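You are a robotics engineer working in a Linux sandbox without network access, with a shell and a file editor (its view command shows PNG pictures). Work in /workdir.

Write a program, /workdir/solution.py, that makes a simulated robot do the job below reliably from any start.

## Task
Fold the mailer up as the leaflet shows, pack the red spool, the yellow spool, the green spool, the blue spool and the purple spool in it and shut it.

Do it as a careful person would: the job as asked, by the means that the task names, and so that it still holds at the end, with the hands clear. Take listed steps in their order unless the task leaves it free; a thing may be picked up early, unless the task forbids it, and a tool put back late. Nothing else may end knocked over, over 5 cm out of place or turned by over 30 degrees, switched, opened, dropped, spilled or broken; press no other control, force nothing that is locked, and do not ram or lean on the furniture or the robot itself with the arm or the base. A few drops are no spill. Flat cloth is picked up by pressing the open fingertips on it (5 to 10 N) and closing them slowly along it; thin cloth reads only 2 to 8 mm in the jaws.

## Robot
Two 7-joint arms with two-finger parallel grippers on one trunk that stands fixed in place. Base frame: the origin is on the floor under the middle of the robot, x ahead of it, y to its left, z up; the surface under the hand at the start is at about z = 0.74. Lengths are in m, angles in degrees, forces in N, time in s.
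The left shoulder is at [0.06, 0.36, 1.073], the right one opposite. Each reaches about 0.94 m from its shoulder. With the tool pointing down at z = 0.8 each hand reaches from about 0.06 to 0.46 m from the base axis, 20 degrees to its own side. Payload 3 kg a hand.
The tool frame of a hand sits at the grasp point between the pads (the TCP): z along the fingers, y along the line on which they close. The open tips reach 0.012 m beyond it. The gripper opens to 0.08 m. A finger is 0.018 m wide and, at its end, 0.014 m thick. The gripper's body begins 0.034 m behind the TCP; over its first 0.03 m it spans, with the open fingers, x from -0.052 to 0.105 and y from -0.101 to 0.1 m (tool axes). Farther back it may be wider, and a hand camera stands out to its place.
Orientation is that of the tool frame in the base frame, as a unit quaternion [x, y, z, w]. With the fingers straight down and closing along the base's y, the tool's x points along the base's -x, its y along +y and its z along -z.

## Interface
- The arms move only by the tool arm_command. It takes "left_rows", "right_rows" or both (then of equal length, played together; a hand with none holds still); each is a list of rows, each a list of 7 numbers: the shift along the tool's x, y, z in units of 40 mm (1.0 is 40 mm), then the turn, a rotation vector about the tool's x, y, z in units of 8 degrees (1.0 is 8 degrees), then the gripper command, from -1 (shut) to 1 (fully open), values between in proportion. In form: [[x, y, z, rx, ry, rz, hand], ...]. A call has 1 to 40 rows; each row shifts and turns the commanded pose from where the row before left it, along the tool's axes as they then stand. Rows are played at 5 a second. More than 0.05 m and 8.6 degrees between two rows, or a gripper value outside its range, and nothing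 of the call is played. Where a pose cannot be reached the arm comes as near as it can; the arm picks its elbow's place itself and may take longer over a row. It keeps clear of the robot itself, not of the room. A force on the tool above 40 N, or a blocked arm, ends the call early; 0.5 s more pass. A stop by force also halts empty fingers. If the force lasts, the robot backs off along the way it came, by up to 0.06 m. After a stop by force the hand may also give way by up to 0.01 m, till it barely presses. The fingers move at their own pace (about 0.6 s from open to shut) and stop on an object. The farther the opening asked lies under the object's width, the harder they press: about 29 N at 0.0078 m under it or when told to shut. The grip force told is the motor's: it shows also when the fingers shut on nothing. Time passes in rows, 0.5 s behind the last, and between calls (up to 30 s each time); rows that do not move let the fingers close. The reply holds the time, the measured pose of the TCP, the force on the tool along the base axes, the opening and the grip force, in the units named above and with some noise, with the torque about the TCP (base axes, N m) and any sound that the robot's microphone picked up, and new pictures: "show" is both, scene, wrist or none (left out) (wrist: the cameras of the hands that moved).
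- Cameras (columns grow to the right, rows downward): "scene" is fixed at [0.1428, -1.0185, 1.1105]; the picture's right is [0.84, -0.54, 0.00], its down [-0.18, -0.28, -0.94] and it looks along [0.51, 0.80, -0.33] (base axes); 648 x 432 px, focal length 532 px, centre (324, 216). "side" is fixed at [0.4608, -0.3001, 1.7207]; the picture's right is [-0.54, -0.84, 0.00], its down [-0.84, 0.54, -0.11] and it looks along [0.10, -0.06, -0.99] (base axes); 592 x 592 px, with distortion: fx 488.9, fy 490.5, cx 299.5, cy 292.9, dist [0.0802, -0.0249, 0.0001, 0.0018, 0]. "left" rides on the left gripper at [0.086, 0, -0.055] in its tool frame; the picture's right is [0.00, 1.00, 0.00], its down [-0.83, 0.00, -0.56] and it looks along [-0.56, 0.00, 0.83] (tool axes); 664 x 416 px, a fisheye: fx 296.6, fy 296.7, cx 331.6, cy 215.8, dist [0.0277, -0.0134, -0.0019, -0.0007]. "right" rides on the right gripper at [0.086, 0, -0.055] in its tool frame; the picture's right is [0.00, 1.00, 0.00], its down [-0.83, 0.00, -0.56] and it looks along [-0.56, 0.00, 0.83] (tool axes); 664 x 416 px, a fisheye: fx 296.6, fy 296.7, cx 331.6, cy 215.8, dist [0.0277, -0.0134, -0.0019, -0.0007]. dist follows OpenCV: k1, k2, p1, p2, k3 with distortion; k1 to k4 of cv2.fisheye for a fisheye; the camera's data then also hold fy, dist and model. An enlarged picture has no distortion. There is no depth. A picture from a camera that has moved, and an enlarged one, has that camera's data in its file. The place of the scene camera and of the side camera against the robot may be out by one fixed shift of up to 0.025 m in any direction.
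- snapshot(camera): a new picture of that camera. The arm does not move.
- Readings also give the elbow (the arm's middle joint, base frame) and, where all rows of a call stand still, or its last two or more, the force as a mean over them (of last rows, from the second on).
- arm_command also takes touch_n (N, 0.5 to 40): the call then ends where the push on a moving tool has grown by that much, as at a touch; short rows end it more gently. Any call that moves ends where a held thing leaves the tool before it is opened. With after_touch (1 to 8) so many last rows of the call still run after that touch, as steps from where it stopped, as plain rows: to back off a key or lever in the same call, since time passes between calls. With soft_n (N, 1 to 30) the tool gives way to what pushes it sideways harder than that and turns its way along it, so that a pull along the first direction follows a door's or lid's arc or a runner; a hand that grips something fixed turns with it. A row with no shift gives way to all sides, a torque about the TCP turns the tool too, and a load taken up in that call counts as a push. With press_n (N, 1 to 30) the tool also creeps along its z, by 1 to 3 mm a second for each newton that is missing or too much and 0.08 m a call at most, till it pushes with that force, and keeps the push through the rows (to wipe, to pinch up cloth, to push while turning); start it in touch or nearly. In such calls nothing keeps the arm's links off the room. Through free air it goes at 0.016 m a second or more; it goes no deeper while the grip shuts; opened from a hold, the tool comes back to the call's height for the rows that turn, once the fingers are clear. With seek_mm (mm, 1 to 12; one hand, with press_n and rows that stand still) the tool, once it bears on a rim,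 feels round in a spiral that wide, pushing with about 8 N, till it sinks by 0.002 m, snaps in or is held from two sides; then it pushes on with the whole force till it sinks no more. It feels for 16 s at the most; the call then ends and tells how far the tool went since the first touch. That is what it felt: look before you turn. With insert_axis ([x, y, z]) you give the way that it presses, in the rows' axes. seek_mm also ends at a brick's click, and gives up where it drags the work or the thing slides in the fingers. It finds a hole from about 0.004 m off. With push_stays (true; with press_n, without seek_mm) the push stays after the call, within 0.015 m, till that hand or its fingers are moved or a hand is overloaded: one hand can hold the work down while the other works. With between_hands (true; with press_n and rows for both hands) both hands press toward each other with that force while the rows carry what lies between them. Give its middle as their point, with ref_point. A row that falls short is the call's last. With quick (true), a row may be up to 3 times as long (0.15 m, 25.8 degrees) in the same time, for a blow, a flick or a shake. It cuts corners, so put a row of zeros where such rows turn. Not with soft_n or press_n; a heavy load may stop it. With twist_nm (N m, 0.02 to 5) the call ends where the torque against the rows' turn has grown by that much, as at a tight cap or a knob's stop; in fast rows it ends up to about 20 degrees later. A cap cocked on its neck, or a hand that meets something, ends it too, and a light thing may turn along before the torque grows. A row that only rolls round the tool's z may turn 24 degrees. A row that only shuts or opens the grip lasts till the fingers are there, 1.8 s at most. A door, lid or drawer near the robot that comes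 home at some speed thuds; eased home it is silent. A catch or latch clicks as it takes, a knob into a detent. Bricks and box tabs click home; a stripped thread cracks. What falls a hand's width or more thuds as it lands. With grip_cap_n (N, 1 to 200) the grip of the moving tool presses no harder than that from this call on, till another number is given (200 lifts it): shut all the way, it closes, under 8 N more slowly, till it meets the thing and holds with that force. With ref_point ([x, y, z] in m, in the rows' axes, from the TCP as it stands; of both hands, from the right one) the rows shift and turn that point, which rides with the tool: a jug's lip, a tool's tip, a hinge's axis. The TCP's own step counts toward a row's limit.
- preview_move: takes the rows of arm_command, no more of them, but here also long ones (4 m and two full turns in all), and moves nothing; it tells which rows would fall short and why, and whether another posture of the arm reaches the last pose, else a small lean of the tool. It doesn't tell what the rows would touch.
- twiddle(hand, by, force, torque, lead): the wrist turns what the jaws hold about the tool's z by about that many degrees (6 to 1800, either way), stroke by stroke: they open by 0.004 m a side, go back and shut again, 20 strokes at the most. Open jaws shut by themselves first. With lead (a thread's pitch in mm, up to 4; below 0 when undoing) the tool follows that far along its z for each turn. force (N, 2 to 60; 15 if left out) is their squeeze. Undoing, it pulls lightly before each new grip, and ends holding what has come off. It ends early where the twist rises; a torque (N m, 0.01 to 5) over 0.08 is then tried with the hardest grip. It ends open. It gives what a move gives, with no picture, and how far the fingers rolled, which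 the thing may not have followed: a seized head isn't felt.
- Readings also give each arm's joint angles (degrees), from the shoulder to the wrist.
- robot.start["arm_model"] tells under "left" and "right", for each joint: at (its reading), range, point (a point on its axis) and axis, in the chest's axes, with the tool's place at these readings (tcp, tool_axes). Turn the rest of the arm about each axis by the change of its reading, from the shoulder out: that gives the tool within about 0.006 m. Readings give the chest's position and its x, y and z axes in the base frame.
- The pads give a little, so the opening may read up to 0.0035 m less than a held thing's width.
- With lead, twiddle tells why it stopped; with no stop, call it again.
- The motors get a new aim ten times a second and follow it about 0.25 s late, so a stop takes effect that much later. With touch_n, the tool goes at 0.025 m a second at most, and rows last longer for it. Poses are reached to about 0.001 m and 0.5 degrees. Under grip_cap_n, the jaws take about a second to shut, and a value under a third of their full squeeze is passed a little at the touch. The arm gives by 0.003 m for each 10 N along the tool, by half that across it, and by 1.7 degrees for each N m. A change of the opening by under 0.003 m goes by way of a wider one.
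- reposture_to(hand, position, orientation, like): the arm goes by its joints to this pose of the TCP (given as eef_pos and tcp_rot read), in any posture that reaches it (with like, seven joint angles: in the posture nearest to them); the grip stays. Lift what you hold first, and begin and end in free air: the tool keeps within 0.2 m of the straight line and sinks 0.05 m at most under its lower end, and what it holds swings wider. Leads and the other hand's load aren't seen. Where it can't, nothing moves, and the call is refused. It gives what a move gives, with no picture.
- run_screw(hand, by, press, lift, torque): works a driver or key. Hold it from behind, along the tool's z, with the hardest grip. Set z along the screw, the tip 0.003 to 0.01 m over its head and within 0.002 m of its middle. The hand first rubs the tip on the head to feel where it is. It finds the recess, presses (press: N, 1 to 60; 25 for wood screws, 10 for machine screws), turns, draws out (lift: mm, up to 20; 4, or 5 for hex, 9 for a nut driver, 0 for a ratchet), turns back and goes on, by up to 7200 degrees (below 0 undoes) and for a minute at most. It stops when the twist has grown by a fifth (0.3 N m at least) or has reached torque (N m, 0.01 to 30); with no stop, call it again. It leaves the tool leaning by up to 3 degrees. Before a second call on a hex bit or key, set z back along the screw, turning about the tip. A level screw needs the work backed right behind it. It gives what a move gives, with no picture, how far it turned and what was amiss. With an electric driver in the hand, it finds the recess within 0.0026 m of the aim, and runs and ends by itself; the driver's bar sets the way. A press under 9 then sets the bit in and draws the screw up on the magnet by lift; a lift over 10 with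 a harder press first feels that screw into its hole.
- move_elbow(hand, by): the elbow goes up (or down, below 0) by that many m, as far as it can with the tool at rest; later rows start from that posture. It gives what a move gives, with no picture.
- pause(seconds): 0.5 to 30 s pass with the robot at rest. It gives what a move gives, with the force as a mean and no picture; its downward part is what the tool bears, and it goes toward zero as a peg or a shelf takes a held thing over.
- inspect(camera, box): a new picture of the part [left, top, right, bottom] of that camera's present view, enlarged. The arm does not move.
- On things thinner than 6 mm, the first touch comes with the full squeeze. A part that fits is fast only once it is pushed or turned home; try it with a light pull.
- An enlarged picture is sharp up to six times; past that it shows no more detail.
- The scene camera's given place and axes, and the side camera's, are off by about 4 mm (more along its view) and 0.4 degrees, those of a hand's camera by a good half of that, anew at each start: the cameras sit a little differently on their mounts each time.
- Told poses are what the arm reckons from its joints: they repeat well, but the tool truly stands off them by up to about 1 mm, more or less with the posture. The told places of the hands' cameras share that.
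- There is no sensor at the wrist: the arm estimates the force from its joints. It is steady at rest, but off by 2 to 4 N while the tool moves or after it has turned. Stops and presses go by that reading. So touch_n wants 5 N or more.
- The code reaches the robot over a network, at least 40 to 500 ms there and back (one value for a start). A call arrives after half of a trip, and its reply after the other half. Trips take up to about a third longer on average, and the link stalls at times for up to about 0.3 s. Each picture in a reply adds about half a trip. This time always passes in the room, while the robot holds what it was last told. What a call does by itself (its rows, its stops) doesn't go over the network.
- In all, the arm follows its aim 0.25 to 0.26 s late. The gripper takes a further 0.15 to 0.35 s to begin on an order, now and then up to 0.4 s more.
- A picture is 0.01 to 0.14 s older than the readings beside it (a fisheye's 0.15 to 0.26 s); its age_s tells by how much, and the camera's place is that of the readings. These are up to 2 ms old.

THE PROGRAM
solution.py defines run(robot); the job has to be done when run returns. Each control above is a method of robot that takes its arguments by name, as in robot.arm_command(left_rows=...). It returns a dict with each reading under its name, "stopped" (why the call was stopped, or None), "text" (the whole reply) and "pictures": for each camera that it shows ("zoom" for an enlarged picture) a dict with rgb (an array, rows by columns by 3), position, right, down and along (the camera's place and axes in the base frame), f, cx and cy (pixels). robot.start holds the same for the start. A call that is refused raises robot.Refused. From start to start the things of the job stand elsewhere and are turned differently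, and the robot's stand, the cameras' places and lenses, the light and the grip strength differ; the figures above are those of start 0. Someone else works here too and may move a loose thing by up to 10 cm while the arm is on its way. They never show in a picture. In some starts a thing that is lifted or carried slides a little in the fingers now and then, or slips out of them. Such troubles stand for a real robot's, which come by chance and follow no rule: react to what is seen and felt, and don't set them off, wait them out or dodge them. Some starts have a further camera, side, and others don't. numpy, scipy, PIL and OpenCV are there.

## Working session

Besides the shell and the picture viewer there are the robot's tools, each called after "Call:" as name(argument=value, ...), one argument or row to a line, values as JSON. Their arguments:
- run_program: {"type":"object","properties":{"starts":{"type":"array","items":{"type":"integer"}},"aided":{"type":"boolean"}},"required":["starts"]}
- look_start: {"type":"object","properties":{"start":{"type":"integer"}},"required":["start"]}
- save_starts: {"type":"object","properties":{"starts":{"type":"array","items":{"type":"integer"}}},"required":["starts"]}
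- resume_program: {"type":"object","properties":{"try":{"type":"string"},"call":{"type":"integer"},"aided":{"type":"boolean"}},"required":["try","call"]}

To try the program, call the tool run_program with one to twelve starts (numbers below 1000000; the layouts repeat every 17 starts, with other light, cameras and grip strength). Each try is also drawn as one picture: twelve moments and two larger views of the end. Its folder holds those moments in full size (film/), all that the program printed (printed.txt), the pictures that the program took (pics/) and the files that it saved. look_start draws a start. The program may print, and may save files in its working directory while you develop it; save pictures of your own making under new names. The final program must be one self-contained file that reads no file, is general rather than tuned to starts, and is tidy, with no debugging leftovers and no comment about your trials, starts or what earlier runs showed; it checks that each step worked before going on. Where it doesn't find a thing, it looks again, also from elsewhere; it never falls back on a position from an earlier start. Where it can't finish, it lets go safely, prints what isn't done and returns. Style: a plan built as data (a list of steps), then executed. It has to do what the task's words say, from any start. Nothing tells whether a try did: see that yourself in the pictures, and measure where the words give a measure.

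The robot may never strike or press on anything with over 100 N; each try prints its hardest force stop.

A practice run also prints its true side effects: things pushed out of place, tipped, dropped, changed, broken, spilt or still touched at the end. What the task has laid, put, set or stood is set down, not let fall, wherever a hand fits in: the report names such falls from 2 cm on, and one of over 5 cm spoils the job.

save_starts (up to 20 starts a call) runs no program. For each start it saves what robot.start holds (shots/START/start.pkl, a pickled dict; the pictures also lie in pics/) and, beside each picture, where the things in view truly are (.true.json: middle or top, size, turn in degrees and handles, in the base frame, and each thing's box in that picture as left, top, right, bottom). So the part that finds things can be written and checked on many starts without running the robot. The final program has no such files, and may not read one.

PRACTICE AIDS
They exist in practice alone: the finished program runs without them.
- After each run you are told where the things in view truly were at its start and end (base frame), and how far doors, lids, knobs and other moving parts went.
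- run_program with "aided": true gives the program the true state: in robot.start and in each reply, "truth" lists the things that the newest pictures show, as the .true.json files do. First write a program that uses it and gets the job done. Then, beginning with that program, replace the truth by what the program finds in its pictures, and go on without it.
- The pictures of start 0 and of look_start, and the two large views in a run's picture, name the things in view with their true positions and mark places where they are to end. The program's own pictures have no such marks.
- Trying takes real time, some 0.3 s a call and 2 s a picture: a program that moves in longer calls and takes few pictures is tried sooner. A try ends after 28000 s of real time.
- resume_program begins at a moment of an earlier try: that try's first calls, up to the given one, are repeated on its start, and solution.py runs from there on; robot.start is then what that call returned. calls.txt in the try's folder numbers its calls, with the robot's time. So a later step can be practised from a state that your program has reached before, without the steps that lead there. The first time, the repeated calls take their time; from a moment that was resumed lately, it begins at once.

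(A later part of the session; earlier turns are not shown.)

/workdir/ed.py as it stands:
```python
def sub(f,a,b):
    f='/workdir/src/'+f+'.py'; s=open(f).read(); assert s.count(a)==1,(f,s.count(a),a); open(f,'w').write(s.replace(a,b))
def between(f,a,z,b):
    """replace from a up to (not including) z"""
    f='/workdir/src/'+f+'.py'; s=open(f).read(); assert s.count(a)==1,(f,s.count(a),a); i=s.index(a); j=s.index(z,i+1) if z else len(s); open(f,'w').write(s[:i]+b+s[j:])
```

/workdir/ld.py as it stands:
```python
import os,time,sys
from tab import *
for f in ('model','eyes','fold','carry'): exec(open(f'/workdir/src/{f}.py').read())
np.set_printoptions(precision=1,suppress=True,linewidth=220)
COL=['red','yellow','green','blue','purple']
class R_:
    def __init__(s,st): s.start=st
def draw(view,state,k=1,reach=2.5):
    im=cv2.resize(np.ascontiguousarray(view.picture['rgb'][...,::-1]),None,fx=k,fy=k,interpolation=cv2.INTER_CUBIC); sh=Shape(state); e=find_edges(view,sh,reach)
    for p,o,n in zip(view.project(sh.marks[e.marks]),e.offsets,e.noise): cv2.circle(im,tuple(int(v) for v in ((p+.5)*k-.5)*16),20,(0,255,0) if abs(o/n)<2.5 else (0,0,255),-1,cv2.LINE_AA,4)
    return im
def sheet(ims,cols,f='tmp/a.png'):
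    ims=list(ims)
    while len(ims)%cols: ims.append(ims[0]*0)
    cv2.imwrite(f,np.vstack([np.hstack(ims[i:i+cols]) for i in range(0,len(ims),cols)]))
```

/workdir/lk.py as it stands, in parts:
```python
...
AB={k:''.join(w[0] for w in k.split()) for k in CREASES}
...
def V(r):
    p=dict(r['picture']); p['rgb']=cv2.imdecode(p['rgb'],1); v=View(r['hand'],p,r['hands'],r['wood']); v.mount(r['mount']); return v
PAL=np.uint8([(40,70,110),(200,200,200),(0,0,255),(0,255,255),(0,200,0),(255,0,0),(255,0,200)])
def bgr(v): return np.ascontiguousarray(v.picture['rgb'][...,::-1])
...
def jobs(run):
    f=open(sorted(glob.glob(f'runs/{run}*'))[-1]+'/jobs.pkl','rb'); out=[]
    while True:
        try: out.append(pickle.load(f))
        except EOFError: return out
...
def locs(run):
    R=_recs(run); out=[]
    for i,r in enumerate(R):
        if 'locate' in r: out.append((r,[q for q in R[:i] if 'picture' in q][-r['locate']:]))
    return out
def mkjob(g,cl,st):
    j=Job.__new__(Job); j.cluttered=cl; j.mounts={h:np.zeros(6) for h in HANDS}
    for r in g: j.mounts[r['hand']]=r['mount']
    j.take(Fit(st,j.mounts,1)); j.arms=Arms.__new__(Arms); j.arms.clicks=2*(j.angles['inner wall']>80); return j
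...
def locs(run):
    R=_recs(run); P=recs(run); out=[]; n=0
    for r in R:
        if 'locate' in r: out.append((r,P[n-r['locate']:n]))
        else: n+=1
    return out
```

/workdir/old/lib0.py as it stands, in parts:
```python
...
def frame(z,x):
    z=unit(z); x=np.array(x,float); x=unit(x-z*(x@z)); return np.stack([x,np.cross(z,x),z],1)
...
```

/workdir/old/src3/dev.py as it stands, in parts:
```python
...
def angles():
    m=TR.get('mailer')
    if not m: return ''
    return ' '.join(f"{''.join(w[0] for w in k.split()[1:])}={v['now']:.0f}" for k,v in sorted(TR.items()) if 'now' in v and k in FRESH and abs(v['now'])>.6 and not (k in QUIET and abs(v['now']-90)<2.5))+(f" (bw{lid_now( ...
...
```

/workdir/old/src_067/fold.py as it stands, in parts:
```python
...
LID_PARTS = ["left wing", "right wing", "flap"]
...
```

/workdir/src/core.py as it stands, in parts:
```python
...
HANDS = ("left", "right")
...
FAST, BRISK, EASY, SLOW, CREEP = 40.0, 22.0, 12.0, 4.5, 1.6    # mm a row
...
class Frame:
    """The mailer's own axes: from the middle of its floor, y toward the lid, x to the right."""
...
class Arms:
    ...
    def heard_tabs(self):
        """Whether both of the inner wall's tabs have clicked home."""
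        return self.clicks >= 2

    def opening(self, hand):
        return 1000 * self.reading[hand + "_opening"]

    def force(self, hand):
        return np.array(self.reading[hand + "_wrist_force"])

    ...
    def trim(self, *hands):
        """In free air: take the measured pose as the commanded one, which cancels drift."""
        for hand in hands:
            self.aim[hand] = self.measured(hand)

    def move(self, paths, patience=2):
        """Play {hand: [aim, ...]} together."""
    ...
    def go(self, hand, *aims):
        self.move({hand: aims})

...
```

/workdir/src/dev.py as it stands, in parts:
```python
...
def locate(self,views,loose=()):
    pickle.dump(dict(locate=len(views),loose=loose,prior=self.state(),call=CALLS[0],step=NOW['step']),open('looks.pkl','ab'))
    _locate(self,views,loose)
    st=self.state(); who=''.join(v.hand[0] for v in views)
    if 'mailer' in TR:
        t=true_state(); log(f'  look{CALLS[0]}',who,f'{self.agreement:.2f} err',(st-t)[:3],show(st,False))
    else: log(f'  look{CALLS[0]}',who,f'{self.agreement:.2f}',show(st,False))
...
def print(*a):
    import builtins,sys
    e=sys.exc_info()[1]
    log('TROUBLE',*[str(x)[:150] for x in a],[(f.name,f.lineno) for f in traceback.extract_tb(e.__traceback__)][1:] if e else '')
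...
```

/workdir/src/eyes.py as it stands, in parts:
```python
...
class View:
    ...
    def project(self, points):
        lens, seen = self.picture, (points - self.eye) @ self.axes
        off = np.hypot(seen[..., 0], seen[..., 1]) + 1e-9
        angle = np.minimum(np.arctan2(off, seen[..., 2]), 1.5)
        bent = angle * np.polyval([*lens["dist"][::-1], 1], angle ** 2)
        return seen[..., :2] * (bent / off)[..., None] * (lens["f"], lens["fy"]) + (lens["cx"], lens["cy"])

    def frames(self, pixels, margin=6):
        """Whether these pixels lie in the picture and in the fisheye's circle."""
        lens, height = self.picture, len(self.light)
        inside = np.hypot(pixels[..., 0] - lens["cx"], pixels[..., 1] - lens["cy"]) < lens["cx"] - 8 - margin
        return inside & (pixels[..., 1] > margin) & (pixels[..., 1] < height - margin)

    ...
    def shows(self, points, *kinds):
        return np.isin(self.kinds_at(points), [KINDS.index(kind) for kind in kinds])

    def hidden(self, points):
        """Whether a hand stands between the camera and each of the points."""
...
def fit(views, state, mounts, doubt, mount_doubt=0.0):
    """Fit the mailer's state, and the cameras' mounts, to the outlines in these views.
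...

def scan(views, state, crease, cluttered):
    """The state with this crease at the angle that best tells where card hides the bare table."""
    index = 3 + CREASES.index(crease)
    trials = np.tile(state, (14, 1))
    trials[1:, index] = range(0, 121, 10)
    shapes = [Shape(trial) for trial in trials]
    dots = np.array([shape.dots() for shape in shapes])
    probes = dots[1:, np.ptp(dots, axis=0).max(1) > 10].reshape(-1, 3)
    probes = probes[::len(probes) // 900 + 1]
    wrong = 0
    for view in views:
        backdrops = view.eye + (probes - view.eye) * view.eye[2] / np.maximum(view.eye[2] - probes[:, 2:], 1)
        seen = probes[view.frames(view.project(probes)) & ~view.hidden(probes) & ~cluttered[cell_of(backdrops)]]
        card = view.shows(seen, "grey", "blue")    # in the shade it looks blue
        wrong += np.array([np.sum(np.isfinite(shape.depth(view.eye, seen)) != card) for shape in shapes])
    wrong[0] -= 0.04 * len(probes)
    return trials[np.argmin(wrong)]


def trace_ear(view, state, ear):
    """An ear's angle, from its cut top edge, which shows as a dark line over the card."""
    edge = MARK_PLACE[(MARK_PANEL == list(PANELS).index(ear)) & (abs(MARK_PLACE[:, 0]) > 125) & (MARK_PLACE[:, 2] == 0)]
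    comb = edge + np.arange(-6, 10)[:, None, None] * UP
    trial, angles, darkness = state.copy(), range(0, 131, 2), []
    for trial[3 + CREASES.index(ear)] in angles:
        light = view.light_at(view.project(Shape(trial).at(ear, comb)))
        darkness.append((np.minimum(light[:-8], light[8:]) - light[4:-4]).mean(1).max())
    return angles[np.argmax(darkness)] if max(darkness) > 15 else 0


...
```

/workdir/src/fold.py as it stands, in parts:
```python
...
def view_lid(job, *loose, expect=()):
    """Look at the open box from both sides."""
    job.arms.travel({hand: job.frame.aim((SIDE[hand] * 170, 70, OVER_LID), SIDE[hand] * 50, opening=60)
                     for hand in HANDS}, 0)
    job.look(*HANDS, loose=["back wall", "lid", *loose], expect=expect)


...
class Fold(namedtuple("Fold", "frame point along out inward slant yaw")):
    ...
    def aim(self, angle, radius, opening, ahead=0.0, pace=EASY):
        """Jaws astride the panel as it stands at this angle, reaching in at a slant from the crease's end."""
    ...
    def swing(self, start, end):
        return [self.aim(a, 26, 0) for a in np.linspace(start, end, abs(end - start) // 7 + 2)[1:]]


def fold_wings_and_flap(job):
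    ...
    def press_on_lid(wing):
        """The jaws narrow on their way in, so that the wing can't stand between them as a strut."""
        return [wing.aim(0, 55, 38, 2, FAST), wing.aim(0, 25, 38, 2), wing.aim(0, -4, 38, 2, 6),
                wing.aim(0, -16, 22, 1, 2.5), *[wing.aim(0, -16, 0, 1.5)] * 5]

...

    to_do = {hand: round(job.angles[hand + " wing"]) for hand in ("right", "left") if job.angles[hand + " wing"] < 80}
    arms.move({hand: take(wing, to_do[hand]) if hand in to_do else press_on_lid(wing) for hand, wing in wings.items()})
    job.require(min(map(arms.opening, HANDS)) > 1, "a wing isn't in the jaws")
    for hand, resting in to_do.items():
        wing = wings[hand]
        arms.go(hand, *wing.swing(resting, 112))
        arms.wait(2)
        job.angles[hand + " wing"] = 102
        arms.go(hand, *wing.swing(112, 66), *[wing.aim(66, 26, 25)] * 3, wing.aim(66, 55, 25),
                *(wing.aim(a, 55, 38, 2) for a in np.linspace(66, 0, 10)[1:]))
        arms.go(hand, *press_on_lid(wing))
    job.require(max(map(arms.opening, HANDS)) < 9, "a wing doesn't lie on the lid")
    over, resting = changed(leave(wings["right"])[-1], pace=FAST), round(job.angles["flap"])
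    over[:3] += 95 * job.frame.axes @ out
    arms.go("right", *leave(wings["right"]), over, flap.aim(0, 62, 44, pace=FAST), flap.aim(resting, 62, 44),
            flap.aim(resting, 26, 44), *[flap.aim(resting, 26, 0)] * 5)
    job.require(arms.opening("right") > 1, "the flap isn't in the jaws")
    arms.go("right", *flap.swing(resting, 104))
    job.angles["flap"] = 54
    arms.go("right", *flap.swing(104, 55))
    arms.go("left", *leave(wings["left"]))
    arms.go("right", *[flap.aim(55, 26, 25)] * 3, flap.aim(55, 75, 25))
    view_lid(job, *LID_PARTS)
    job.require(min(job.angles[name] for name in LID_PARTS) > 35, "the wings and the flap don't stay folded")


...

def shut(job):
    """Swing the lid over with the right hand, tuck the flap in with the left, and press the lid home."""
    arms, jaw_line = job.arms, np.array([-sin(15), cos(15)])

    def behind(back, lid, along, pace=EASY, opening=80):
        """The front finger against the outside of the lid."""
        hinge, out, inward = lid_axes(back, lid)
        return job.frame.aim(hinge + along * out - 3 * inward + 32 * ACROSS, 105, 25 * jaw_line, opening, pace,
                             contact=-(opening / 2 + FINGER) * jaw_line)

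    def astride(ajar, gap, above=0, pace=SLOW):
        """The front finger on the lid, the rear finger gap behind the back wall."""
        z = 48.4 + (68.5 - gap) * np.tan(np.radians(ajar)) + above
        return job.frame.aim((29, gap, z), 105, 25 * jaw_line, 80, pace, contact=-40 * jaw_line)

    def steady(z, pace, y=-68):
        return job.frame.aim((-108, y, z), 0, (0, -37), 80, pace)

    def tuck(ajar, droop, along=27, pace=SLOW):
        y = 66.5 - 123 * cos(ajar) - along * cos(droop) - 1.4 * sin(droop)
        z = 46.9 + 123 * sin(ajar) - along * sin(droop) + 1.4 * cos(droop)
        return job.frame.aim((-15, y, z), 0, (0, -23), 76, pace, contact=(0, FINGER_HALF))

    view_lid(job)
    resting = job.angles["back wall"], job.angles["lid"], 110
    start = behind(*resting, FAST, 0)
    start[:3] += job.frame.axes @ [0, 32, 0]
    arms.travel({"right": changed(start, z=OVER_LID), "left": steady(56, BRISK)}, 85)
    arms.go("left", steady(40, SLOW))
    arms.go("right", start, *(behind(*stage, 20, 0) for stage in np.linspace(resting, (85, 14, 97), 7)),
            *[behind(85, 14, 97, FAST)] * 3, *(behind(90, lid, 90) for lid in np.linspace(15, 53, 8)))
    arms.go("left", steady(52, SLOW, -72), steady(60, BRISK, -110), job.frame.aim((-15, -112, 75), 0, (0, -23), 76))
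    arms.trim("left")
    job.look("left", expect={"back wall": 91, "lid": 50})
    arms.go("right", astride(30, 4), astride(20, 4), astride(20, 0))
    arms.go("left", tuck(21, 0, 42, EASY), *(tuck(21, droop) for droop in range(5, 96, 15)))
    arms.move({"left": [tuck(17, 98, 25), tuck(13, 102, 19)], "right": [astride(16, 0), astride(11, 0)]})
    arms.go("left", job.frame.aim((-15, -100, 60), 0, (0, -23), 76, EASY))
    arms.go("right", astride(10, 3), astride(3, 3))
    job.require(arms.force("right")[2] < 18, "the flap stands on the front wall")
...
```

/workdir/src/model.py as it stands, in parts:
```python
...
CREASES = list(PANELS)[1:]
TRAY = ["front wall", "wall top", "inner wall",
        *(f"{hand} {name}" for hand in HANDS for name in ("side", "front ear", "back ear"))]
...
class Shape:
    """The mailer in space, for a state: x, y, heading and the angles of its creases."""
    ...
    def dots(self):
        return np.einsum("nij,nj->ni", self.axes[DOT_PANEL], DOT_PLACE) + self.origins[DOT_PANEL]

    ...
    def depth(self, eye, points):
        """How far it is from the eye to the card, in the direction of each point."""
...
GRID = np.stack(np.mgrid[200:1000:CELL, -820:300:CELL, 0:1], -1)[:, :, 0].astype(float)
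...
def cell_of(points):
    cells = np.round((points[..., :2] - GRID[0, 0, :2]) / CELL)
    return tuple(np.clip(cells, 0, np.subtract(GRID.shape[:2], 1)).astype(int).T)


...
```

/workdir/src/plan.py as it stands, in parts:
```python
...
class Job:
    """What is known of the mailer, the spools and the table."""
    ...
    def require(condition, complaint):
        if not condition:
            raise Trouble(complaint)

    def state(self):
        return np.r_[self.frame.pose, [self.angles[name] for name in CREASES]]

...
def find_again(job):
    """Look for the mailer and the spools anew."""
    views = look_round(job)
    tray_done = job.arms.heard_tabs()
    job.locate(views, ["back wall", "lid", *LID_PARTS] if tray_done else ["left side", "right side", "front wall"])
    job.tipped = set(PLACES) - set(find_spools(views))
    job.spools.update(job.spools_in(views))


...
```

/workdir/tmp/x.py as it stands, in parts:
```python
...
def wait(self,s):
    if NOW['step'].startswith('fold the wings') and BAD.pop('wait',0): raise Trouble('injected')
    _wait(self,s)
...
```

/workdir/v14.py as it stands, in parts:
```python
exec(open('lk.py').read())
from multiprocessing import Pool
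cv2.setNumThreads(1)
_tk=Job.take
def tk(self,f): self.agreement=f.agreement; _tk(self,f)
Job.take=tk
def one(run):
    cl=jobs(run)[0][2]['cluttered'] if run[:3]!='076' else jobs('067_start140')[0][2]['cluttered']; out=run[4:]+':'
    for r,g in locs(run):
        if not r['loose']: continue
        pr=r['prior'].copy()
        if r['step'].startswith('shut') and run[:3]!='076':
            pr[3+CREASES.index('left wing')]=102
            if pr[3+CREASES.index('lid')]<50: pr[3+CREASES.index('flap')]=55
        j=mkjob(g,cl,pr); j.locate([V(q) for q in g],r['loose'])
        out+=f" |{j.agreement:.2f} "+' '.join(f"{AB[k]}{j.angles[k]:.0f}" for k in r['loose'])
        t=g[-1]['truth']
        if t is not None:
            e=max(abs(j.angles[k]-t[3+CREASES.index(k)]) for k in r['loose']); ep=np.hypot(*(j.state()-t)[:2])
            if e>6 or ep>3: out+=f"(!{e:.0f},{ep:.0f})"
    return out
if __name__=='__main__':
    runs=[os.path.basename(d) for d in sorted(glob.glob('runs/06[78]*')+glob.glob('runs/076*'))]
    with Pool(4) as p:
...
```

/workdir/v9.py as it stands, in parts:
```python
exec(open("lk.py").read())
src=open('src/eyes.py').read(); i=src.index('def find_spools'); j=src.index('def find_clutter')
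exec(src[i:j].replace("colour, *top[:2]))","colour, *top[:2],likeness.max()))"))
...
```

```bash
cd /workdir && cat > tmp/e.py <<'EOF'
from ed import *
f='fold'
sub(f,'''        job.angles[hand + " wing"] = 102
        arms.go(hand, *wing.swing(112, 66)''','''        arms.go(hand, *wing.swing(112, 66)''')
sub(f,'''        arms.go(hand, *press_on_lid(wing))
    job.require(max(map(arms.opening, HANDS)) < 9, "a wing doesn't lie on the lid")
''','''        arms.go(hand, *press_on_lid(wing))
        job.require(3.2 < arms.opening(hand) < 9, "a wing doesn't lie on the lid")
        job.angles[hand + " wing"] = 102
''')
sub(f,'''    view_lid(job, *LID_PARTS)
    job.require(min(job.angles[name] for name in LID_PARTS) > 35, "the wings and the flap don't stay folded")
''','''    view_lid(job, "flap")
    job.require(job.angles["flap"] > 35, "the flap doesn't stay folded")
''')
sub(f,'''def shut(job):
''','''def is_shut(job):
    return job.angles["back wall"] + job.angles["lid"] > 175


def shut(job):
''')
sub(f,'''    view_lid(job)
    resting = job''','''    def in_front(y, z, pace=FAST):
        return job.frame.aim((-15, y, z), 0, (0, -23), 76, pace)

    view_lid(job)
    if is_shut(job):
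        return
    job.require(job.angles["lid"] < 35, "the lid has sprung open, and is bent too far to clear the ears")
    resting = job''')
s=open('/workdir/src/fold.py').read()
s=s[:s.index('    arms.go("left", steady(52, SLOW, -72)')]+'''    arms.go("left", steady(52, SLOW, -72), steady(60, BRISK, -110), in_front(-112, 75))
    arms.trim("left")
    job.look("left", expect={"back wall": 91, "lid": 50})
    arms.go("right", astride(30, 4), astride(20, 4))
    for _ in range(4):
        arms.move({"left": [in_front(-112, 75)], "right": [astride(20, 0)]})
        arms.go("left", tuck(21, 0, 42, EASY), *(tuck(21, droop) for droop in range(5, 96, 15)))
        arms.move({"left": [tuck(17, 98, 25), tuck(13, 102, 19)], "right": [astride(16, 0), astride(11, 0)]})
        arms.go("left", in_front(-100, 60, EASY))
        arms.go("right", astride(10, 3), astride(3, 3))
        if arms.force("right")[2] < 18:    # else the flap stands on the front wall
            arms.go("right", astride(0, 4, -2))
            arms.wait(3)
        arms.move({"left": [job.frame.aim((-170, -70, 150), -60, opening=76)], "right": [astride(20, 6)]})
        job.look("left", loose=["lid"], expect={"back wall": 88, "lid": 92, "flap": 88})
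        if is_shut(job):
            break
    arms.go("right", astride(0, 10, 70, BRISK))
    view_lid(job)
    job.require(is_shut(job), "the lid stands ajar")
'''
open('/workdir/src/fold.py','w').write(s)
sub('plan','''    tray_done = job.arms.heard_tabs()
    job.locate(views, ["back wall", "lid", *LID_PARTS] if tray_done else ["left side", "right side", "front wall"])
''','''    if job.arms.heard_tabs():
        job.locate(views, ["back wall", "lid", *(name for name in LID_PARTS if job.angles[name] < 80)])
    else:
        job.locate(views, ["left side", "right side", "front wall"])
''')
EOF
PYTHONPATH=. python3 tmp/e.py
cat > tmp/faults3.py <<'EOF'
BAD={'tuck':1}
_is=is_shut
def is_shut(job):
    if job.angles['flap']>80: BAD.pop('tuck',0)
    return _is(job)
_aim=Frame.aim
def faim(self,p,*a,**k):
    if NOW['step'].startswith('shut') and 'tuck' in BAD and p[0]==-15: p=(p[0],min(p[1],-112),p[2])
    return _aim(self,p,*a,**k)
Frame.aim=faim
_look=Job.look
def look(self,*h,**k):
    if k.get('loose')==['lid']: BAD.pop('tuck',0)
    _look(self,*h,**k)
Job.look=look
is_shut=_is
EOF
./rs 067_start140 'count' 1 "$(cat tmp/faults3.py)"
```

```text
resume at call 245
```

Call:
resume_program(
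  try="067_start140",
  call=245,
  aided=true,
)

```text
start 140: the program ran to its end; ended at 535 s after 31 calls; force stops 0; side effects: none; picture: runs/077_start140/film.png
truly, at the start (base frame, m): mailer middle [0.587, -0.38, 0.741], turned -87.0 degrees; red spool middle [0.352, -0.516, 0.751], turned -60.0 degrees; mailer inside top [0.589, -0.38, 0.743], turned -87.0 degrees; yellow spool middle [0.621, -0.616, 0.751], turned -124.0 degrees; green spool middle [0.451, -0.551, 0.751], turned 124.0 degrees; blue spool middle [0.522, -0.064, 0.751], turned 173.0 degrees; purple spool middle [0.444, -0.237, 0.751], turned -148.0 degrees; mailer right front ear middle [0.502, -0.499, 0.741], turned to -0.0 degrees (shut 90.0, open 0.0); folded blue t-shirt middle [0.736, 0.066, 0.77], turned -89.0 degrees; mailer inner wall middle [0.447, -0.388, 0.741], turned to 0.0 degrees (shut 90.0, open 0.0); mailer wall top middle [0.472, -0.387, 0.741], turned to -0.0 degrees (shut 90.0, open 0.0); mailer front wall middle [0.498, -0.385, 0.741], turned to -0.0 degrees (shut 90.0, open 0.0); mailer right side middle [0.594, -0.494, 0.741], turned to 0.0 degrees (shut 90.0, open 0.0); folded yellow t-shirt middle [0.741, 0.072, 0.75], turned -91.0 degrees; mailer left side middle [0.58, -0.266, 0.741], turned to 0.0 degrees (shut 90.0, open 0.0); mailer left front ear middle [0.489, -0.271, 0.741], turned to -0.0 degrees (shut 90.0, open 0.0)
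truly, at the end (base frame, m): mailer middle [0.477, -0.179, 0.741], turned -95.0 degrees; red spool middle [0.475, -0.128, 0.754], turned -65.0 degrees; mailer inside top [0.478, -0.179, 0.743], turned -95.0 degrees; purple spool middle [0.521, -0.149, 0.754], turned -62.0 degrees; mailer right lid wing middle [0.473, -0.263, 0.769], turned to 102.4 degrees (shut 90.0, open 0.0); mailer left lid wing middle [0.489, -0.096, 0.769], turned to 102.4 degrees (shut 90.0, open 0.0); mailer left back ear middle [0.546, -0.119, 0.764], turned to 89.4 degrees (shut 90.0, open 0.0); mailer right back ear middle [0.534, -0.251, 0.764], turned to 89.4 degrees (shut 90.0, open 0.0); mailer right side middle [0.468, -0.27, 0.764], turned to 89.3 degrees (shut 90.0, open 0.0); mailer left side middle [0.486, -0.088, 0.764], turned to 89.3 degrees (shut 90.0, open 0.0); mailer lid middle [0.484, -0.18, 0.785], turned to 93.7 degrees (shut 90.0, open 0.0); mailer back wall middle [0.544, -0.185, 0.764], turned to 87.3 degrees (shut 90.0, open 0.0); folded blue t-shirt middle [0.736, 0.066, 0.77], turned -89.0 degrees; mailer wall top middle [0.414, -0.173, 0.787], turned to 85.3 degrees (shut 90.0, open 0.0); mailer lid flap middle [0.422, -0.174, 0.766], turned to 85.9 degrees (shut 90.0, open 0.0); mailer inner wall middle [0.417, -0.173, 0.765], turned to 93.8 degrees (shut 90.0, open 0.0)
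truly, parts that move: mailer right front ear turns from 90 (shut) to 0 (open) degrees: -0 at the start, -0 to -0 on the way, -0 at the end; mailer inner wall turns from 90 (shut) to 0 (open) degrees: 0 at the start, 0 to 93.8 on the way, 93.8 at the end; mailer wall top turns from 90 (shut) to 0 (open) degrees: -0 at the start, -0 to 85.3 on the way, 85.3 at the end; mailer front wall turns from 90 (shut) to 0 (open) degrees: -0 at the start, -0 to 89.4 on the way, 89.4 at the end; mailer right side turns from 90 (shut) to 0 (open) degrees: 0 at the start, 0 to 89.3 on the way, 89.3 at the end; mailer left side turns from 90 (shut) to 0 (open) degrees: 0 at the start, 0 to 89.3 on the way, 89.3 at the end; mailer left front ear turns from 90 (shut) to 0 (open) degrees: -0 at the start, -0 to -0 on the way, -0 at the end; mailer right lid wing turns from 90 (shut) to 0 (open) degrees: -1.4 at the start, -1.4 to 172 on the way, 102.4 at the end
```

```bash
cd /workdir; ./lg 077 | cut -c1-170 | tail -22; cat > v13.py <<'EOF'
exec(open('lk.py').read())
rows=[]
for run in ['077_start140']:
    L=[(r,g) for r,g in locs(run) if r['loose']==['lid']]
    for r,g in L:
        q=g[0]; v=V(q); im=bgr(v).copy(); k=PAL[v.kind]
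        for p in v.project(Shape(r['prior']).marks[::2]): cv2.circle(k,tuple(np.int32(p)),1,(0,255,0),-1)
        rows.append(np.hstack([im,k]))
cv2.imwrite('tmp/a.png',cv2.resize(np.vstack(rows),None,fx=.8,fy=.8))
EOF
python3 v13.py
```

```text
 .254 498s 482,-180,-4 wt85 iw94 bw90 l68 f51 rw103 t0 | [-18 -107 74] F[-0 -2 -1] o75.6 g0 j-21 | [17 42 55] F[1 -0 4] o79.7 g0 j1
 .255 498s 478,-179,-5 wt85 iw94 bw90 l67 f51 rw103 t0 | [-15 -105 74] F[-2 -2 -1] o75.6 g0 j-22 | [17 42 56] F[1 -0 2] o79.4 g0 j1
 .256 502s 478,-179,-5 wt85 iw94 bw90 l67 f51 rw103 t0 | [-14 -114 60] F[0 -2 0] o75.6 g0 j-22 | [17 42 57] F[1 1 3] o79.7 g0 j1
 .257 504s 478,-179,-5 wt85 iw94 bw90 l77 f51 rw103 t0 | [-15 -114 52] F[1 -2 1] o75.6 g0 j-22 | [17 42 45] F[2 -1 5] o79.7 g0 j1
 .258 504s 478,-179,-5 wt85 iw94 bw90 l77 f51 rw103 t0 | [-13 -105 61] F[1 -1 0] o75.6 g0 j-22 | [17 42 45] F[3 -1 4] o79.7 g1 j1
 .259 506s 478,-179,-5 wt85 iw94 bw90 l85 f41 rw103 t0 | [-14 -106 60] F[1 -1 -0] o75.6 g0 j-22 | [17 45 36] F[2 0 7] o80.0 g2 j1
 .260 507s 478,-179,-5 wt85 iw94 bw87 l90 f20 rw103 t0 | [-14 -106 61] F[0 -1 0] o75.6 g0 j-22 | [17 47 33] F[2 0 14] o80.0 g2 j1
 .261 510s 478,-179,-5 wt85 iw94 bw87 l90 f18 rw103 t0 | [-14 -106 60] F[0 -1 -0] o75.6 g0 j-22 | [17 47 33] F[2 0 13] o80.0 g2 j1
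 .262 513s 476,-179,-5 wt85 bw85 l74 f36 lw103 rw103 t0 | [-169 -65 151] F[-0 -3 -1] o75.6 g0 j-0 | [17 50 54] F[1 -1 1] o79.4 g0 j1
 look263 l 0.82 err [1.5 1.3 -0.4] 477,-178,-5 bw85 l87 f88 lw56 rw92
 .264 515s 466,-178,-7 wt85 iw94 bw84 l73 f36 rw103 t0 | [-13 -101 76] F[-1 -2 -1] o75.6 g0 j-26 | [17 48 56] F[-0 0 3] o79.4 g0 j2
 .265 520s 476,-179,-6 wt85 iw94 bw85 l76 f105 rw103 t0 | [-15 -57 61] F[-1 -8 1] o75.6 g0 j-24 | [18 38 56] F[2 4 0] o80.0 g2 j2
 .266 521s 478,-179,-6 wt85 iw94 bw86 l82 f97 rw103 t0 | [-14 -61 52] F[1 -5 -0] o75.6 g0 j-24 | [17 37 46] F[2 4 6] o80.0 g2 j2
 .267 522s 476,-179,-6 wt85 iw94 bw86 l82 f92 rw103 t0 | [-15 -98 60] F[-0 -1 -0] o75.6 g0 j-26 | [18 37 45] F[1 0 6] o79.7 g1 j2
 .268 524s 476,-179,-6 wt85 iw94 bw87 l90 f89 rw102 t0 | [-15 -99 61] F[0 -1 -1] o75.6 g0 j-26 | [17 40 35] F[2 -1 5] o79.7 g0 j1
 .269 524s 477,-179,-5 wt85 iw94 bw87 l93 f87 rw102 t0 | [-16 -99 61] F[-0 -2 -1] o75.6 g0 j-26 | [18 39 30] F[0 -2 7] o80.0 g1 j1
 .270 528s 477,-179,-5 wt85 iw94 bw87 l94 f86 rw102 t0 | [-16 -99 61] F[-0 -2 -1] o75.6 g0 j-26 | [18 39 30] F[0 -0 6] o79.7 g1 j1
 .271 531s 477,-179,-5 wt85 bw87 l94 f86 lw102 rw102 t0 | [-171 -69 151] F[0 -2 -0] o75.6 g0 j-1 | [18 42 54] F[1 -1 0] o79.4 g0 j1
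 look272 l 0.83 err [0.2 0.3 -0.8] 477,-179,-6 bw88 l89 f88 lw62 rw92
 .273 532s 477,-179,-5 wt85 bw87 l94 f86 lw102 rw102 t0 | [-171 -69 151] F[1 -2 0] o75.6 g0 j-1 | [21 45 101] F[1 -1 0] o79.4 g0 j2
 .274 535s 477,-179,-5 bw87 l94 lw102 rw102 t0 | [-168 72 216] F[1 -4 1] o59.5 g0 j-1 | [172 67 214] F[1 1 2] o59.5 g0 j-0
 look276 lr 0.88 err [0.7 0.8 -0.9] 478,-178,-6 bw89 l93 f88 ls99 lw77 rs99 rw92
```

View /workdir/tmp/a.png

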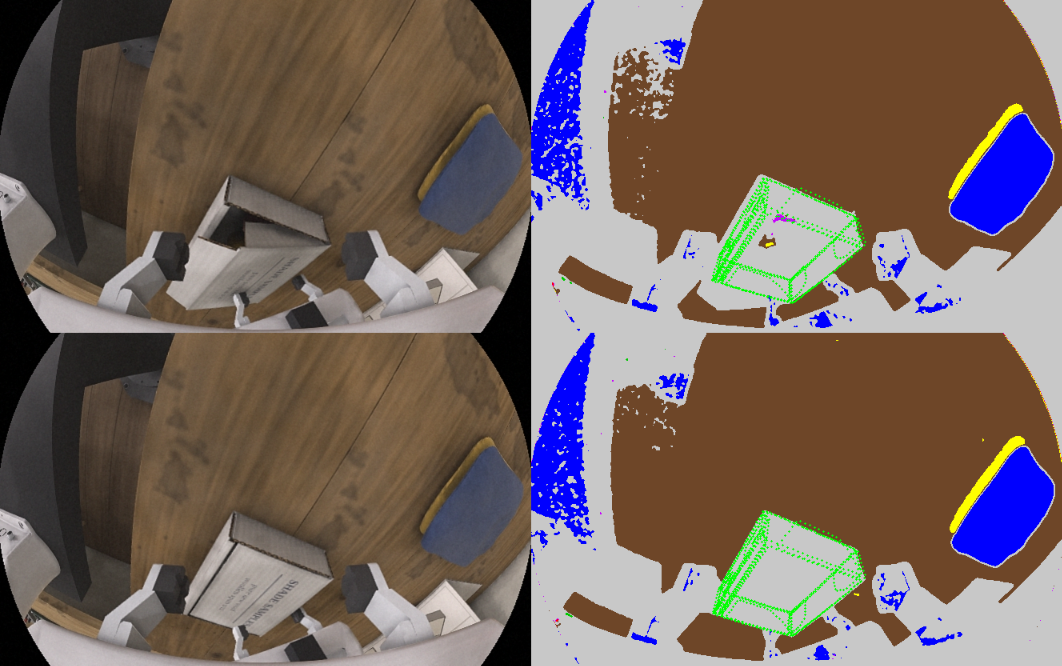

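```bash
cd /workdir && cat > v15.py <<'EOF'
exec(open('lk.py').read())
src=open('src/eyes.py').read(); s=src[src.index('def scan'):src.index('def trace_ear')].replace("    wrong[0] -=","    print('   ',AB[crease],len(probes),wrong[0],wrong[1:]-wrong[0])\n    wrong[0] -=")
exec(s)
cl=jobs('067_start140')[0][2]['cluttered']
for r,g in locs('077_start140')[2:]:
    print(r['call']); views=[V(q) for q in g]; j=mkjob(g,cl,r['prior']); j.locate(views,r['loose'])
    for b,l,f in (88,92,88),(86,73,36):
        j=mkjob(g,cl,r['prior']); j.angles.update({**dict.fromkeys(TRAY,90),'back wall':b,'lid':l,'flap':f,'left wing':102})
        F=fit(views,j.state(),j.mounts,[4,4,2,*[8]*len(CREASES)]); print('  ',l,round(F.agreement,2),F.state[[3+CREASES.index(k) for k in('back wall','lid','flap')]])
for run in '067_start140','067_start144','068_start205':
  cl=jobs(run)[0][2]['cluttered']; print(run)
  for r,g in locs(run):
    if r['loose']:
        st=r['prior'].copy()
        if r['step'].startswith('shut'): st[3+CREASES.index('left wing')]=102
        for c in r['loose']:
            if st[3+CREASES.index(c)]>1: st=scan([V(q) for q in g],st,c,cl)
EOF
python3 v15.py | sed 's/  */ /g'
```

```text
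263
 l 861 42 [35 33 31 28 22 -2 -6 -7 -8 -2 3 4 5]
 92 0.85 [85.3 92.6 88. ]
 73 0.93 [85.9 73. 36. ]
272
 l 861 21 [28 26 24 20 10 1 4 5 5 0 4 5 6]
 92 0.91 [87.5 92.5 88. ]
 73 0.93 [87.8 73.9 36. ]
276
 bw 849 27 [346 330 298 320 317 279 230 149 60 21 98 103 106]
 l 861 18 [ 96 197 236 261 240 212 164 110 51 -3 -4 -3 -2]
 92 0.85 [88.8 93.1 88. ]
 73 0.69 [93.8 88.4 40.5]
067_start140
 rs 711 29 [306 304 288 263 212 128 -2 -1 0 0 3 3 3]
 ls 711 38 [276 272 256 233 182 96 -26 -1 1 1 0 6 6]
 fw 832 42 [-41 -28 0 52 164 249 245 240 236 235 233 233 233]
 wt 694 7 [ 3 5 12 41 83 180 297 302 331 328 326 323 315]
 fw 832 9 [ 28 16 0 57 189 276 272 267 263 263 263 263 263]
 wt 694 6 [ 1 4 34 102 189 214 227 229 226 222 220 216 212]
 bw 849 19 [160 115 67 35 1 23 103 233 427 627 867 904 889]
 l 861 25 [ 0 1 16 46 104 208 342 465 526 549 546 528 515]
 bw 849 29 [183 132 82 42 4 35 137 277 448 615 830 819 802]
 l 861 26 [ 2 1 34 86 153 246 362 462 493 493 480 456 431]
 lw 650 72 [156 154 140 104 41 -51 -15 -15 -15 -15 0 0 0]
 rw 650 4 [292 290 276 240 176 77 7 7 7 7 0 0 0]
 f 709 23 [ 9 10 9 9 5 -10 36 126 257 304 304 304 304]
 bw 849 53 [210 158 107 66 23 10 107 245 416 595 842 836 810]
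 l 861 67 [ 3 2 40 92 157 255 386 514 536 528 496 453 415]
 bw 849 27 [332 322 293 326 313 260 207 134 36 14 112 118 123]
 l 861 21 [ 89 191 248 269 254 221 167 113 53 5 3 3 1]
067_start144
 rs 711 29 [314 311 298 272 221 137 14 -1 0 4 3 3 8]
 ls 711 37 [277 273 257 234 183 97 -27 -1 1 1 0 6 6]
 fw 832 28 [ -7 -22 0 61 194 263 258 252 246 248 248 248 248]
 wt 694 27 [ -3 5 39 106 173 195 212 214 210 204 198 192 185]
 bw 849 12 [144 94 57 33 6 20 95 220 409 621 880 905 883]
 l 861 16 [ 5 1 15 40 94 193 326 453 550 562 554 532 511]
 bw 849 31 [178 125 82 42 5 24 115 256 423 628 860 843 815]
 l 861 21 [ 3 2 29 79 147 245 371 512 529 512 487 451 423]
 lw 650 99 [102 100 86 50 -14 -83 -15 -15 -15 -15 0 0 0]
 rw 650 6 [302 305 291 255 191 90 22 22 22 22 2 -2 -4]
 f 709 13 [ 51 48 42 34 29 4 21 74 141 218 237 231 229]
 bw 849 51 [214 154 109 68 25 9 92 234 401 592 854 855 826]
 l 861 85 [ 3 1 32 88 152 252 392 511 525 513 482 440 403]
 bw 849 43 [338 332 295 326 310 254 202 118 21 12 119 128 130]
 l 861 18 [ 99 197 250 266 251 220 168 115 51 4 5 5 6]
068_start205
 rs 711 18 [310 307 292 266 215 131 12 -3 0 6 5 5 10]
 ls 711 54 [249 245 229 206 154 70 -38 -2 1 1 -1 5 5]
 fw 832 27 [ -2 -17 0 64 194 266 261 255 253 250 250 250 250]
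 wt 694 20 [ -3 5 39 103 172 196 212 215 212 207 202 198 191]
 bw 849 11 [133 95 62 38 11 20 86 215 393 605 862 892 874]
 l 861 13 [ 7 2 13 36 99 194 321 449 542 558 554 526 500]
 bw 849 16 [179 137 99 61 24 18 102 228 394 580 833 825 798]
 l 861 10 [ 4 3 35 82 144 235 363 490 510 502 476 437 400]
 lw 650 27 [246 244 230 194 140 33 -15 -15 0 0 0 0 0]
 rw 650 9 [282 280 266 230 166 67 3 3 3 3 0 0 0]
 f 709 19 [ 82 79 67 57 49 11 12 87 207 293 295 297 297]
 bw 849 46 [189 146 108 68 30 15 101 233 390 591 839 826 798]
 l 861 64 [ 7 -2 29 84 146 236 360 504 522 512 483 444 412]
 bw 849 54 [313 310 281 310 288 232 181 93 -4 11 112 114 118]
 l 861 24 [ 91 186 250 268 249 217 162 113 50 7 3 3 3]
```

```bash
cd /workdir && for d in runs/058* runs/067* runs/068* runs/074*; do sed 's/  */ /g; s/\[ /[/g; s/\. / /g; s/\.\]/]/g' $d/log.txt | awk '/## shut/{f=1} f' | grep '^ \.' | sed -n '6p;9,12p' | sed 's/.*| //; s/\] o.*//; s/.* //' | tr '\n' ' ' | awk 'NF{printf "[%d %d %d %d] ", $2-$1,$3-$1,$4-$1,$5-$1}'; done
```

```text
[3 2 4 3] [0 0 2 1] [1 2 3 1] [3 2 4 3] [-1 2 2 1] [1 1 3 1] [6 3 4 4] [3 2 4 3] [4 1 3 1] [0 0 4 3] [3 4 6 4] [2 0 3 1] [2 2 4 2] [0 0 1 1] [2 3 3 2] [1 0 1 0] [2 1 2 1] [1 2 2 2] [2 2 4 2] [1 2 3 2] [0 1 2 1] [4 2 4 2] [2 1 3 1] [1 0 2 1] [1 2 3 1] [2 3 3 2] 
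```

```bash
cd /workdir && cat > tmp/e.py <<'EOF'
from ed import *
s=open('/workdir/src/fold.py').read()
s=s[:s.index('    arms.go("right", astride(30, 4), astride(20, 4))')]+'''    arms.go("right", astride(30, 4))
    for _ in range(4):
        arms.move({"left": [in_front(-112, 75)], "right": [astride(20, 4), astride(20, 0)]})
        spring = arms.force("right")[2]
        arms.go("left", tuck(21, 0, 42, EASY), *(tuck(21, droop) for droop in range(5, 96, 15)))
        arms.move({"left": [tuck(17, 98, 25), tuck(13, 102, 19)], "right": [astride(16, 0), astride(11, 0)]})
        arms.go("left", in_front(-100, 60, EASY))
        arms.go("right", astride(10, 3), astride(3, 3))
        if arms.force("right")[2] < spring + 15:    # else the flap stands on the front wall
            arms.go("right", astride(0, 4, -2))
            arms.wait(3)
        if arms.force("right")[2] < spring + 6.5:    # else it lies over that wall
            break
    arms.go("right", astride(0, 6, 10), astride(0, 10, 70, BRISK))
    view_lid(job, expect={"back wall": 88, "lid": 92, "flap": 88})
    job.require(is_shut(job), "the lid stands ajar")
'''
open('/workdir/src/fold.py','w').write(s)
s=open('/workdir/src/eyes.py').read()
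a=s.index("    probes = dots[1:"); z=s.index("    return trials[np.argmin(wrong)]")
s=s[:a]+'''    swept = dots[:, np.ptp(dots, axis=0).max(1) > 10].reshape(-1, 3)
    wrong = np.zeros(len(trials))
    for view in views:
        behind = view.eye + (swept - view.eye) * view.eye[2] / np.maximum(view.eye[2] - swept[:, 2:], 1)
        cells = np.zeros_like(cluttered)
        cells[cell_of(behind)] = True
        table = GRID[cells & ~cluttered][::cells.sum() // 1500 + 1]
        table = table[view.frames(view.project(table)) & ~view.hidden(table)]
        card = view.shows(table, "grey", "blue")    # in the shade it looks blue
        wrong += [np.sum(np.isfinite(shape.depth(view.eye, table)) != card) for shape in shapes]
        wrong[0] -= 0.04 * len(table)
'''+s[z:]
open('/workdir/src/eyes.py','w').write(s)
EOF
cp -r src old/src_077; PYTHONPATH=. python3 tmp/e.py
sed -i 's/replace("    wrong\[0\] -=",.*/replace("    return trials","    print(AB[crease],len(table),int(wrong[0]),np.int32(wrong[1:]-wrong[0]))\\n    return trials")/' v15.py; python3 v15.py | sed 's/  */ /g' | sed -n '14,62p'; OMP_NUM_THREADS=1 OPENBLAS_NUM_THREADS=1 python3 v14.py
```

```text
067_start140
rs 1162 -5 [518 500 463 415 332 209 53 47 46 44 44 44 44]
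ls 1127 -8 [492 492 461 390 292 176 39 44 45 48 49 49 54]
fw 966 44 [-42 -19 38 134 278 363 355 347 341 336 335 335 335]
wt 1126 -43 [ 56 47 76 135 243 376 497 547 571 587 591 580 573]
fw 969 -17 [ 91 69 38 139 330 413 405 398 392 387 389 390 391]
wt 1238 -21 [ 44 54 128 298 417 465 489 497 493 488 482 474 462]
bw 946 -34 [ 430 328 225 152 92 125 287 536 870 1082 1304 1383 1357]
l 750 -25 [ 68 68 100 172 306 499 662 758 861 898 876 845 810]
bw 915 -38 [ 468 350 246 159 89 156 360 598 852 1037 1263 1253 1213]
l 857 -29 [ 72 78 178 312 456 634 793 924 981 964 929 881 816]
lw 0 28 [154 151 137 103 50 -17 20 20 20 20 21 21 23]
rw 536 -19 [254 252 236 205 150 81 24 24 23 23 21 21 21]
f 441 4 [ 53 52 54 51 48 20 109 289 496 553 552 553 556]
bw 908 17 [ 508 396 278 184 113 91 283 531 802 1004 1263 1259 1202]
l 887 46 [ 78 84 186 335 481 656 839 1014 1062 1019 946 876 810]
bw 1154 -56 [522 456 458 561 579 521 421 300 157 105 175 171 183]
l 1214 -58 [287 461 646 704 655 545 427 303 192 95 97 98 96]
067_start144
rs 1134 -15 [531 527 479 430 345 217 63 46 45 43 42 43 43]
ls 1162 -11 [487 484 452 380 284 172 47 45 46 46 48 53 59]
fw 954 14 [ 19 -3 38 156 333 408 398 390 381 376 378 377 377]
wt 1268 -25 [ 60 46 89 190 353 472 511 563 576 578 569 558 540]
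bw 955 -35 [ 392 287 213 142 84 110 258 502 834 1060 1324 1367 1318]
l 762 -40 [ 77 61 94 159 275 472 635 742 899 912 880 849 800]
bw 929 -21 [ 440 343 252 158 89 110 282 526 790 1010 1244 1228 1170]
l 893 -35 [ 77 79 161 300 460 640 829 999 1034 987 938 873 821]
lw 0 42 [122 121 102 70 23 -32 19 19 19 20 21 22 26]
rw 534 -5 [255 255 240 207 154 79 24 24 24 24 22 19 14]
f 454 -17 [123 118 106 94 78 34 84 183 283 411 418 412 408]
bw 928 30 [ 498 378 283 195 118 88 249 481 751 969 1231 1244 1178]
l 918 63 [ 78 79 160 305 453 639 835 1009 1045 1003 930 858 787]
bw 1183 -55 [546 498 482 577 587 524 429 306 158 110 183 195 204]
l 1239 -55 [314 477 655 707 660 552 429 301 197 97 98 98 100]
068_start205
rs 1146 -3 [497 489 464 404 312 193 22 47 45 44 42 42 46]
ls 1160 -1 [476 470 439 371 283 164 41 43 47 57 57 55 55]
fw 968 6 [ 32 8 38 157 333 405 394 383 374 368 366 366 367]
wt 1282 -7 [ 28 60 155 320 389 457 483 495 495 493 481 471 456]
bw 994 -43 [ 373 289 209 147 87 113 257 500 815 1035 1292 1349 1310]
l 810 -43 [ 72 64 92 154 293 478 635 740 882 905 879 833 781]
bw 960 -47 [ 446 345 261 185 111 106 267 494 746 951 1215 1205 1151]
l 915 -64 [ 82 85 176 297 437 600 780 954 989 967 908 837 772]
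lw 0 -2 [214 211 197 169 119 48 18 20 21 21 21 21 21]
rw 543 -16 [250 249 232 201 148 73 26 26 23 23 23 22 21]
f 888 -4 [190 187 164 147 123 68 62 208 407 540 541 544 544]
bw 972 20 [ 447 352 275 189 118 102 269 500 751 974 1225 1205 1144]
l 955 41 [ 91 80 173 302 443 605 789 977 1025 990 930 850 786]
bw 1180 -56 [542 490 479 572 576 519 409 281 143 110 187 195 199]
start140: |0.97 rs-1 |0.98 rs76 |0.96 ls-1 |0.99 ls76 |0.95 fw-1 wt2 |0.94 fw-0 wt7 |0.97 fw16 wt11 |0.85 bw44 l8 |0.80 bw44 l9 lw52 rw102 f55(!52,2) |0.81 bw43 l9 |0.77 bw88 l92
start142: |0.97 rs-1 |0.99 rs76 |0.98 ls-1 |0.99 ls75 |0.93 fw-1 wt2 |0.98 fw12 wt9 |0.86 bw45 l8 |0.86 bw43 l10 lw103 rw102 f56 |0.85 bw44 l9 |0.83 bw88 l92
start143: |0.97 rs-1 |0.98 rs76 |0.96 ls-1 |0.99 ls76 |0.93 fw-1 wt2 |0.97 fw5 wt10 |0.98 fw16 wt14 |0.81 bw45 l8 |0.78 bw42 l11 lw51 rw102 f56(!53,1) |0.83 bw43 l10 |0.83 bw88 l94
start144: |0.96 rs-1 |0.95 rs78 |0.98 ls-1 |0.72 ls77 |0.97 fw-1 wt1 |0.97 fw11 wt10 |0.86 bw45 l7 |0.74 bw43 l9 lw50 rw102 f54(!53,1) |0.80 bw43 l9 |0.86 bw89 l93
start145: |0.97 rs-1 |0.99 rs74(!6,1) |0.97 ls-0 |0.99 ls76 |0.97 fw-0 wt1 |0.97 fw12 wt8 |0.79 bw45 l7 |0.76 bw43 l10 lw102 rw102 f55 |0.75 bw43 l11 |0.88 bw92 l92(!5,3)
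start147: |0.98 rs-1 |0.99 rs75 |0.97 ls-0 |0.81 ls77 |0.97 fw-1 wt1 |0.97 fw13 wt9 |0.86 bw45 l7 |0.82 bw42 l10 lw103 rw102 f54 |0.83 bw43 l9 |0.85 bw90 l93
start148: |0.98 rs-0 |0.99 rs74 |0.92 ls-0 |0.98 ls77 |0.97 fw0 wt1 |0.97 fw12 wt8 |0.84 bw44 l8 |0.85 bw43 l11 lw103 rw102 f55 |0.85 bw43 l11 |0.88 bw88 l94
start149: |0.97 rs-1 |0.99 rs74 |0.97 ls-0 |1.00 ls76 |0.96 fw-1 wt2 |0.96 fw12 wt8 |0.87 bw45 l8 |0.85 bw43 l10 lw103 rw101 f55 |0.81 bw43 l10 |0.87 bw88 l93
start151: |0.98 rs-1 |0.98 rs73(!6,1) |0.97 ls-0 |0.95 ls77 |0.98 fw-1 wt1 |0.93 fw9 wt12(!6,0) |0.82 bw45 l7 |0.81 bw44 l9 lw103 rw102 f55 |0.82 bw43 l10 |0.73 bw88 l92
start152: |0.98 rs-1 |0.98 rs75 |0.97 ls-0 |0.70 ls77 |0.99 fw-1 wt2 |0.97 fw10 wt7 |0.81 bw45 l7 |0.80 bw43 l10 lw102 rw101 f55 |0.77 bw43 l10 |0.86 bw92 l92
start201: |0.98 rs-1 |0.99 rs76 |0.93 ls-1 |0.99 ls75 |0.98 fw-0 wt1 |0.97 fw5 wt7 |0.97 fw17 wt12 |0.84 bw46 l7 |0.79 bw45 l9 lw49 rw102 f55 |0.86 bw45 l8 |0.87 bw88 l93
start203: |0.98 rs-0 |0.98 rs73 |0.95 ls-1 |0.99 ls75 |0.96 fw-0 wt1 |0.97 fw13 wt8 |0.86 bw45 l6 |0.86 bw44 l9 lw103 rw101 f55 |0.85 bw44 l8 |0.88 bw92 l91
start204: |0.97 rs-1 |0.97 rs76 |0.97 ls-0 |0.99 ls75 |0.94 fw-0 wt1 |0.97 fw14 wt6 |0.82 bw45 l8 |0.74 bw43 l9 lw51 rw101 f56 |0.77 bw43 l10 |0.86 bw87 l94
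start205: |0.97 rs-1 |0.99 rs75 |0.98 ls-1 |0.99 ls76 |0.96 fw-1 wt3 |0.98 fw12 wt10 |0.87 bw46 l6 |0.84 bw44 l9 lw102 rw102 f55 |0.82 bw44 l9 |0.86 bw88 l92
start206: |0.98 rs-1 |0.98 rs76 |0.96 ls-1 |0.99 ls75 |0.97 fw-1 wt2 |0.97 fw11 wt10 |0.80 bw48 l4 |0.79 bw44 l8 lw50 rw102 f55 |0.85 bw43 l8 |0.87 bw88 l94
start207: |0.97 rs-1 |0.98 rs76 |0.96 ls-1 |0.99 ls76 |0.95 fw-1 wt2 |0.97 fw13 wt6 |0.84 bw45 l7 |0.84 bw43 l10 lw103 rw102 f56 |0.82 bw43 l10 |0.87 bw92 l90
start209: |0.98 rs-0 |0.98 rs75 |0.97 ls-1 |0.98 ls76 |0.95 fw-1 wt3 |0.95 fw9 wt12 |0.79 fw93 |0.88 ls89 rs86 fw50 |0.85 bw46 l5 |0.84 bw44 l8 lw102 rw102 f55 |0.84 bw44 l9 |0.86 bw92 l92
start214: |0.98 rs-0 |0.98 rs74 |0.97 ls-0 |1.00 ls77 |0.96 fw-1 wt1 |0.97 fw13 wt7 |0.87 bw45 l6 |0.79 bw43 l10 lw49 rw103 f55 |0.85 bw44 l8 |0.87 bw88 l95
start140: |0.91 bw43 l9 lw-0 rw58 f2 |0.76 bw41 l8 lw108 rw23 f2(!80,2) |0.88 bw39 l8 lw107 rw106 f3 |0.77 bw37 l9 lw52 rw105 f55(!52,2) |0.77 bw37 l9 |0.60 bw94 l10(!42,30) |0.48 bw84 l22 lw111 rw109 f112(!78,22) |0.77 bw64 l36(!16,4) |0.84 bw53 l51 lw113 rw107 f48(!9,1) |0.86 bw58 l46(!7,2) |0.84 bw54 l55 lw122 rw109 f40(!18,1) |0.85 bw53 l57
```

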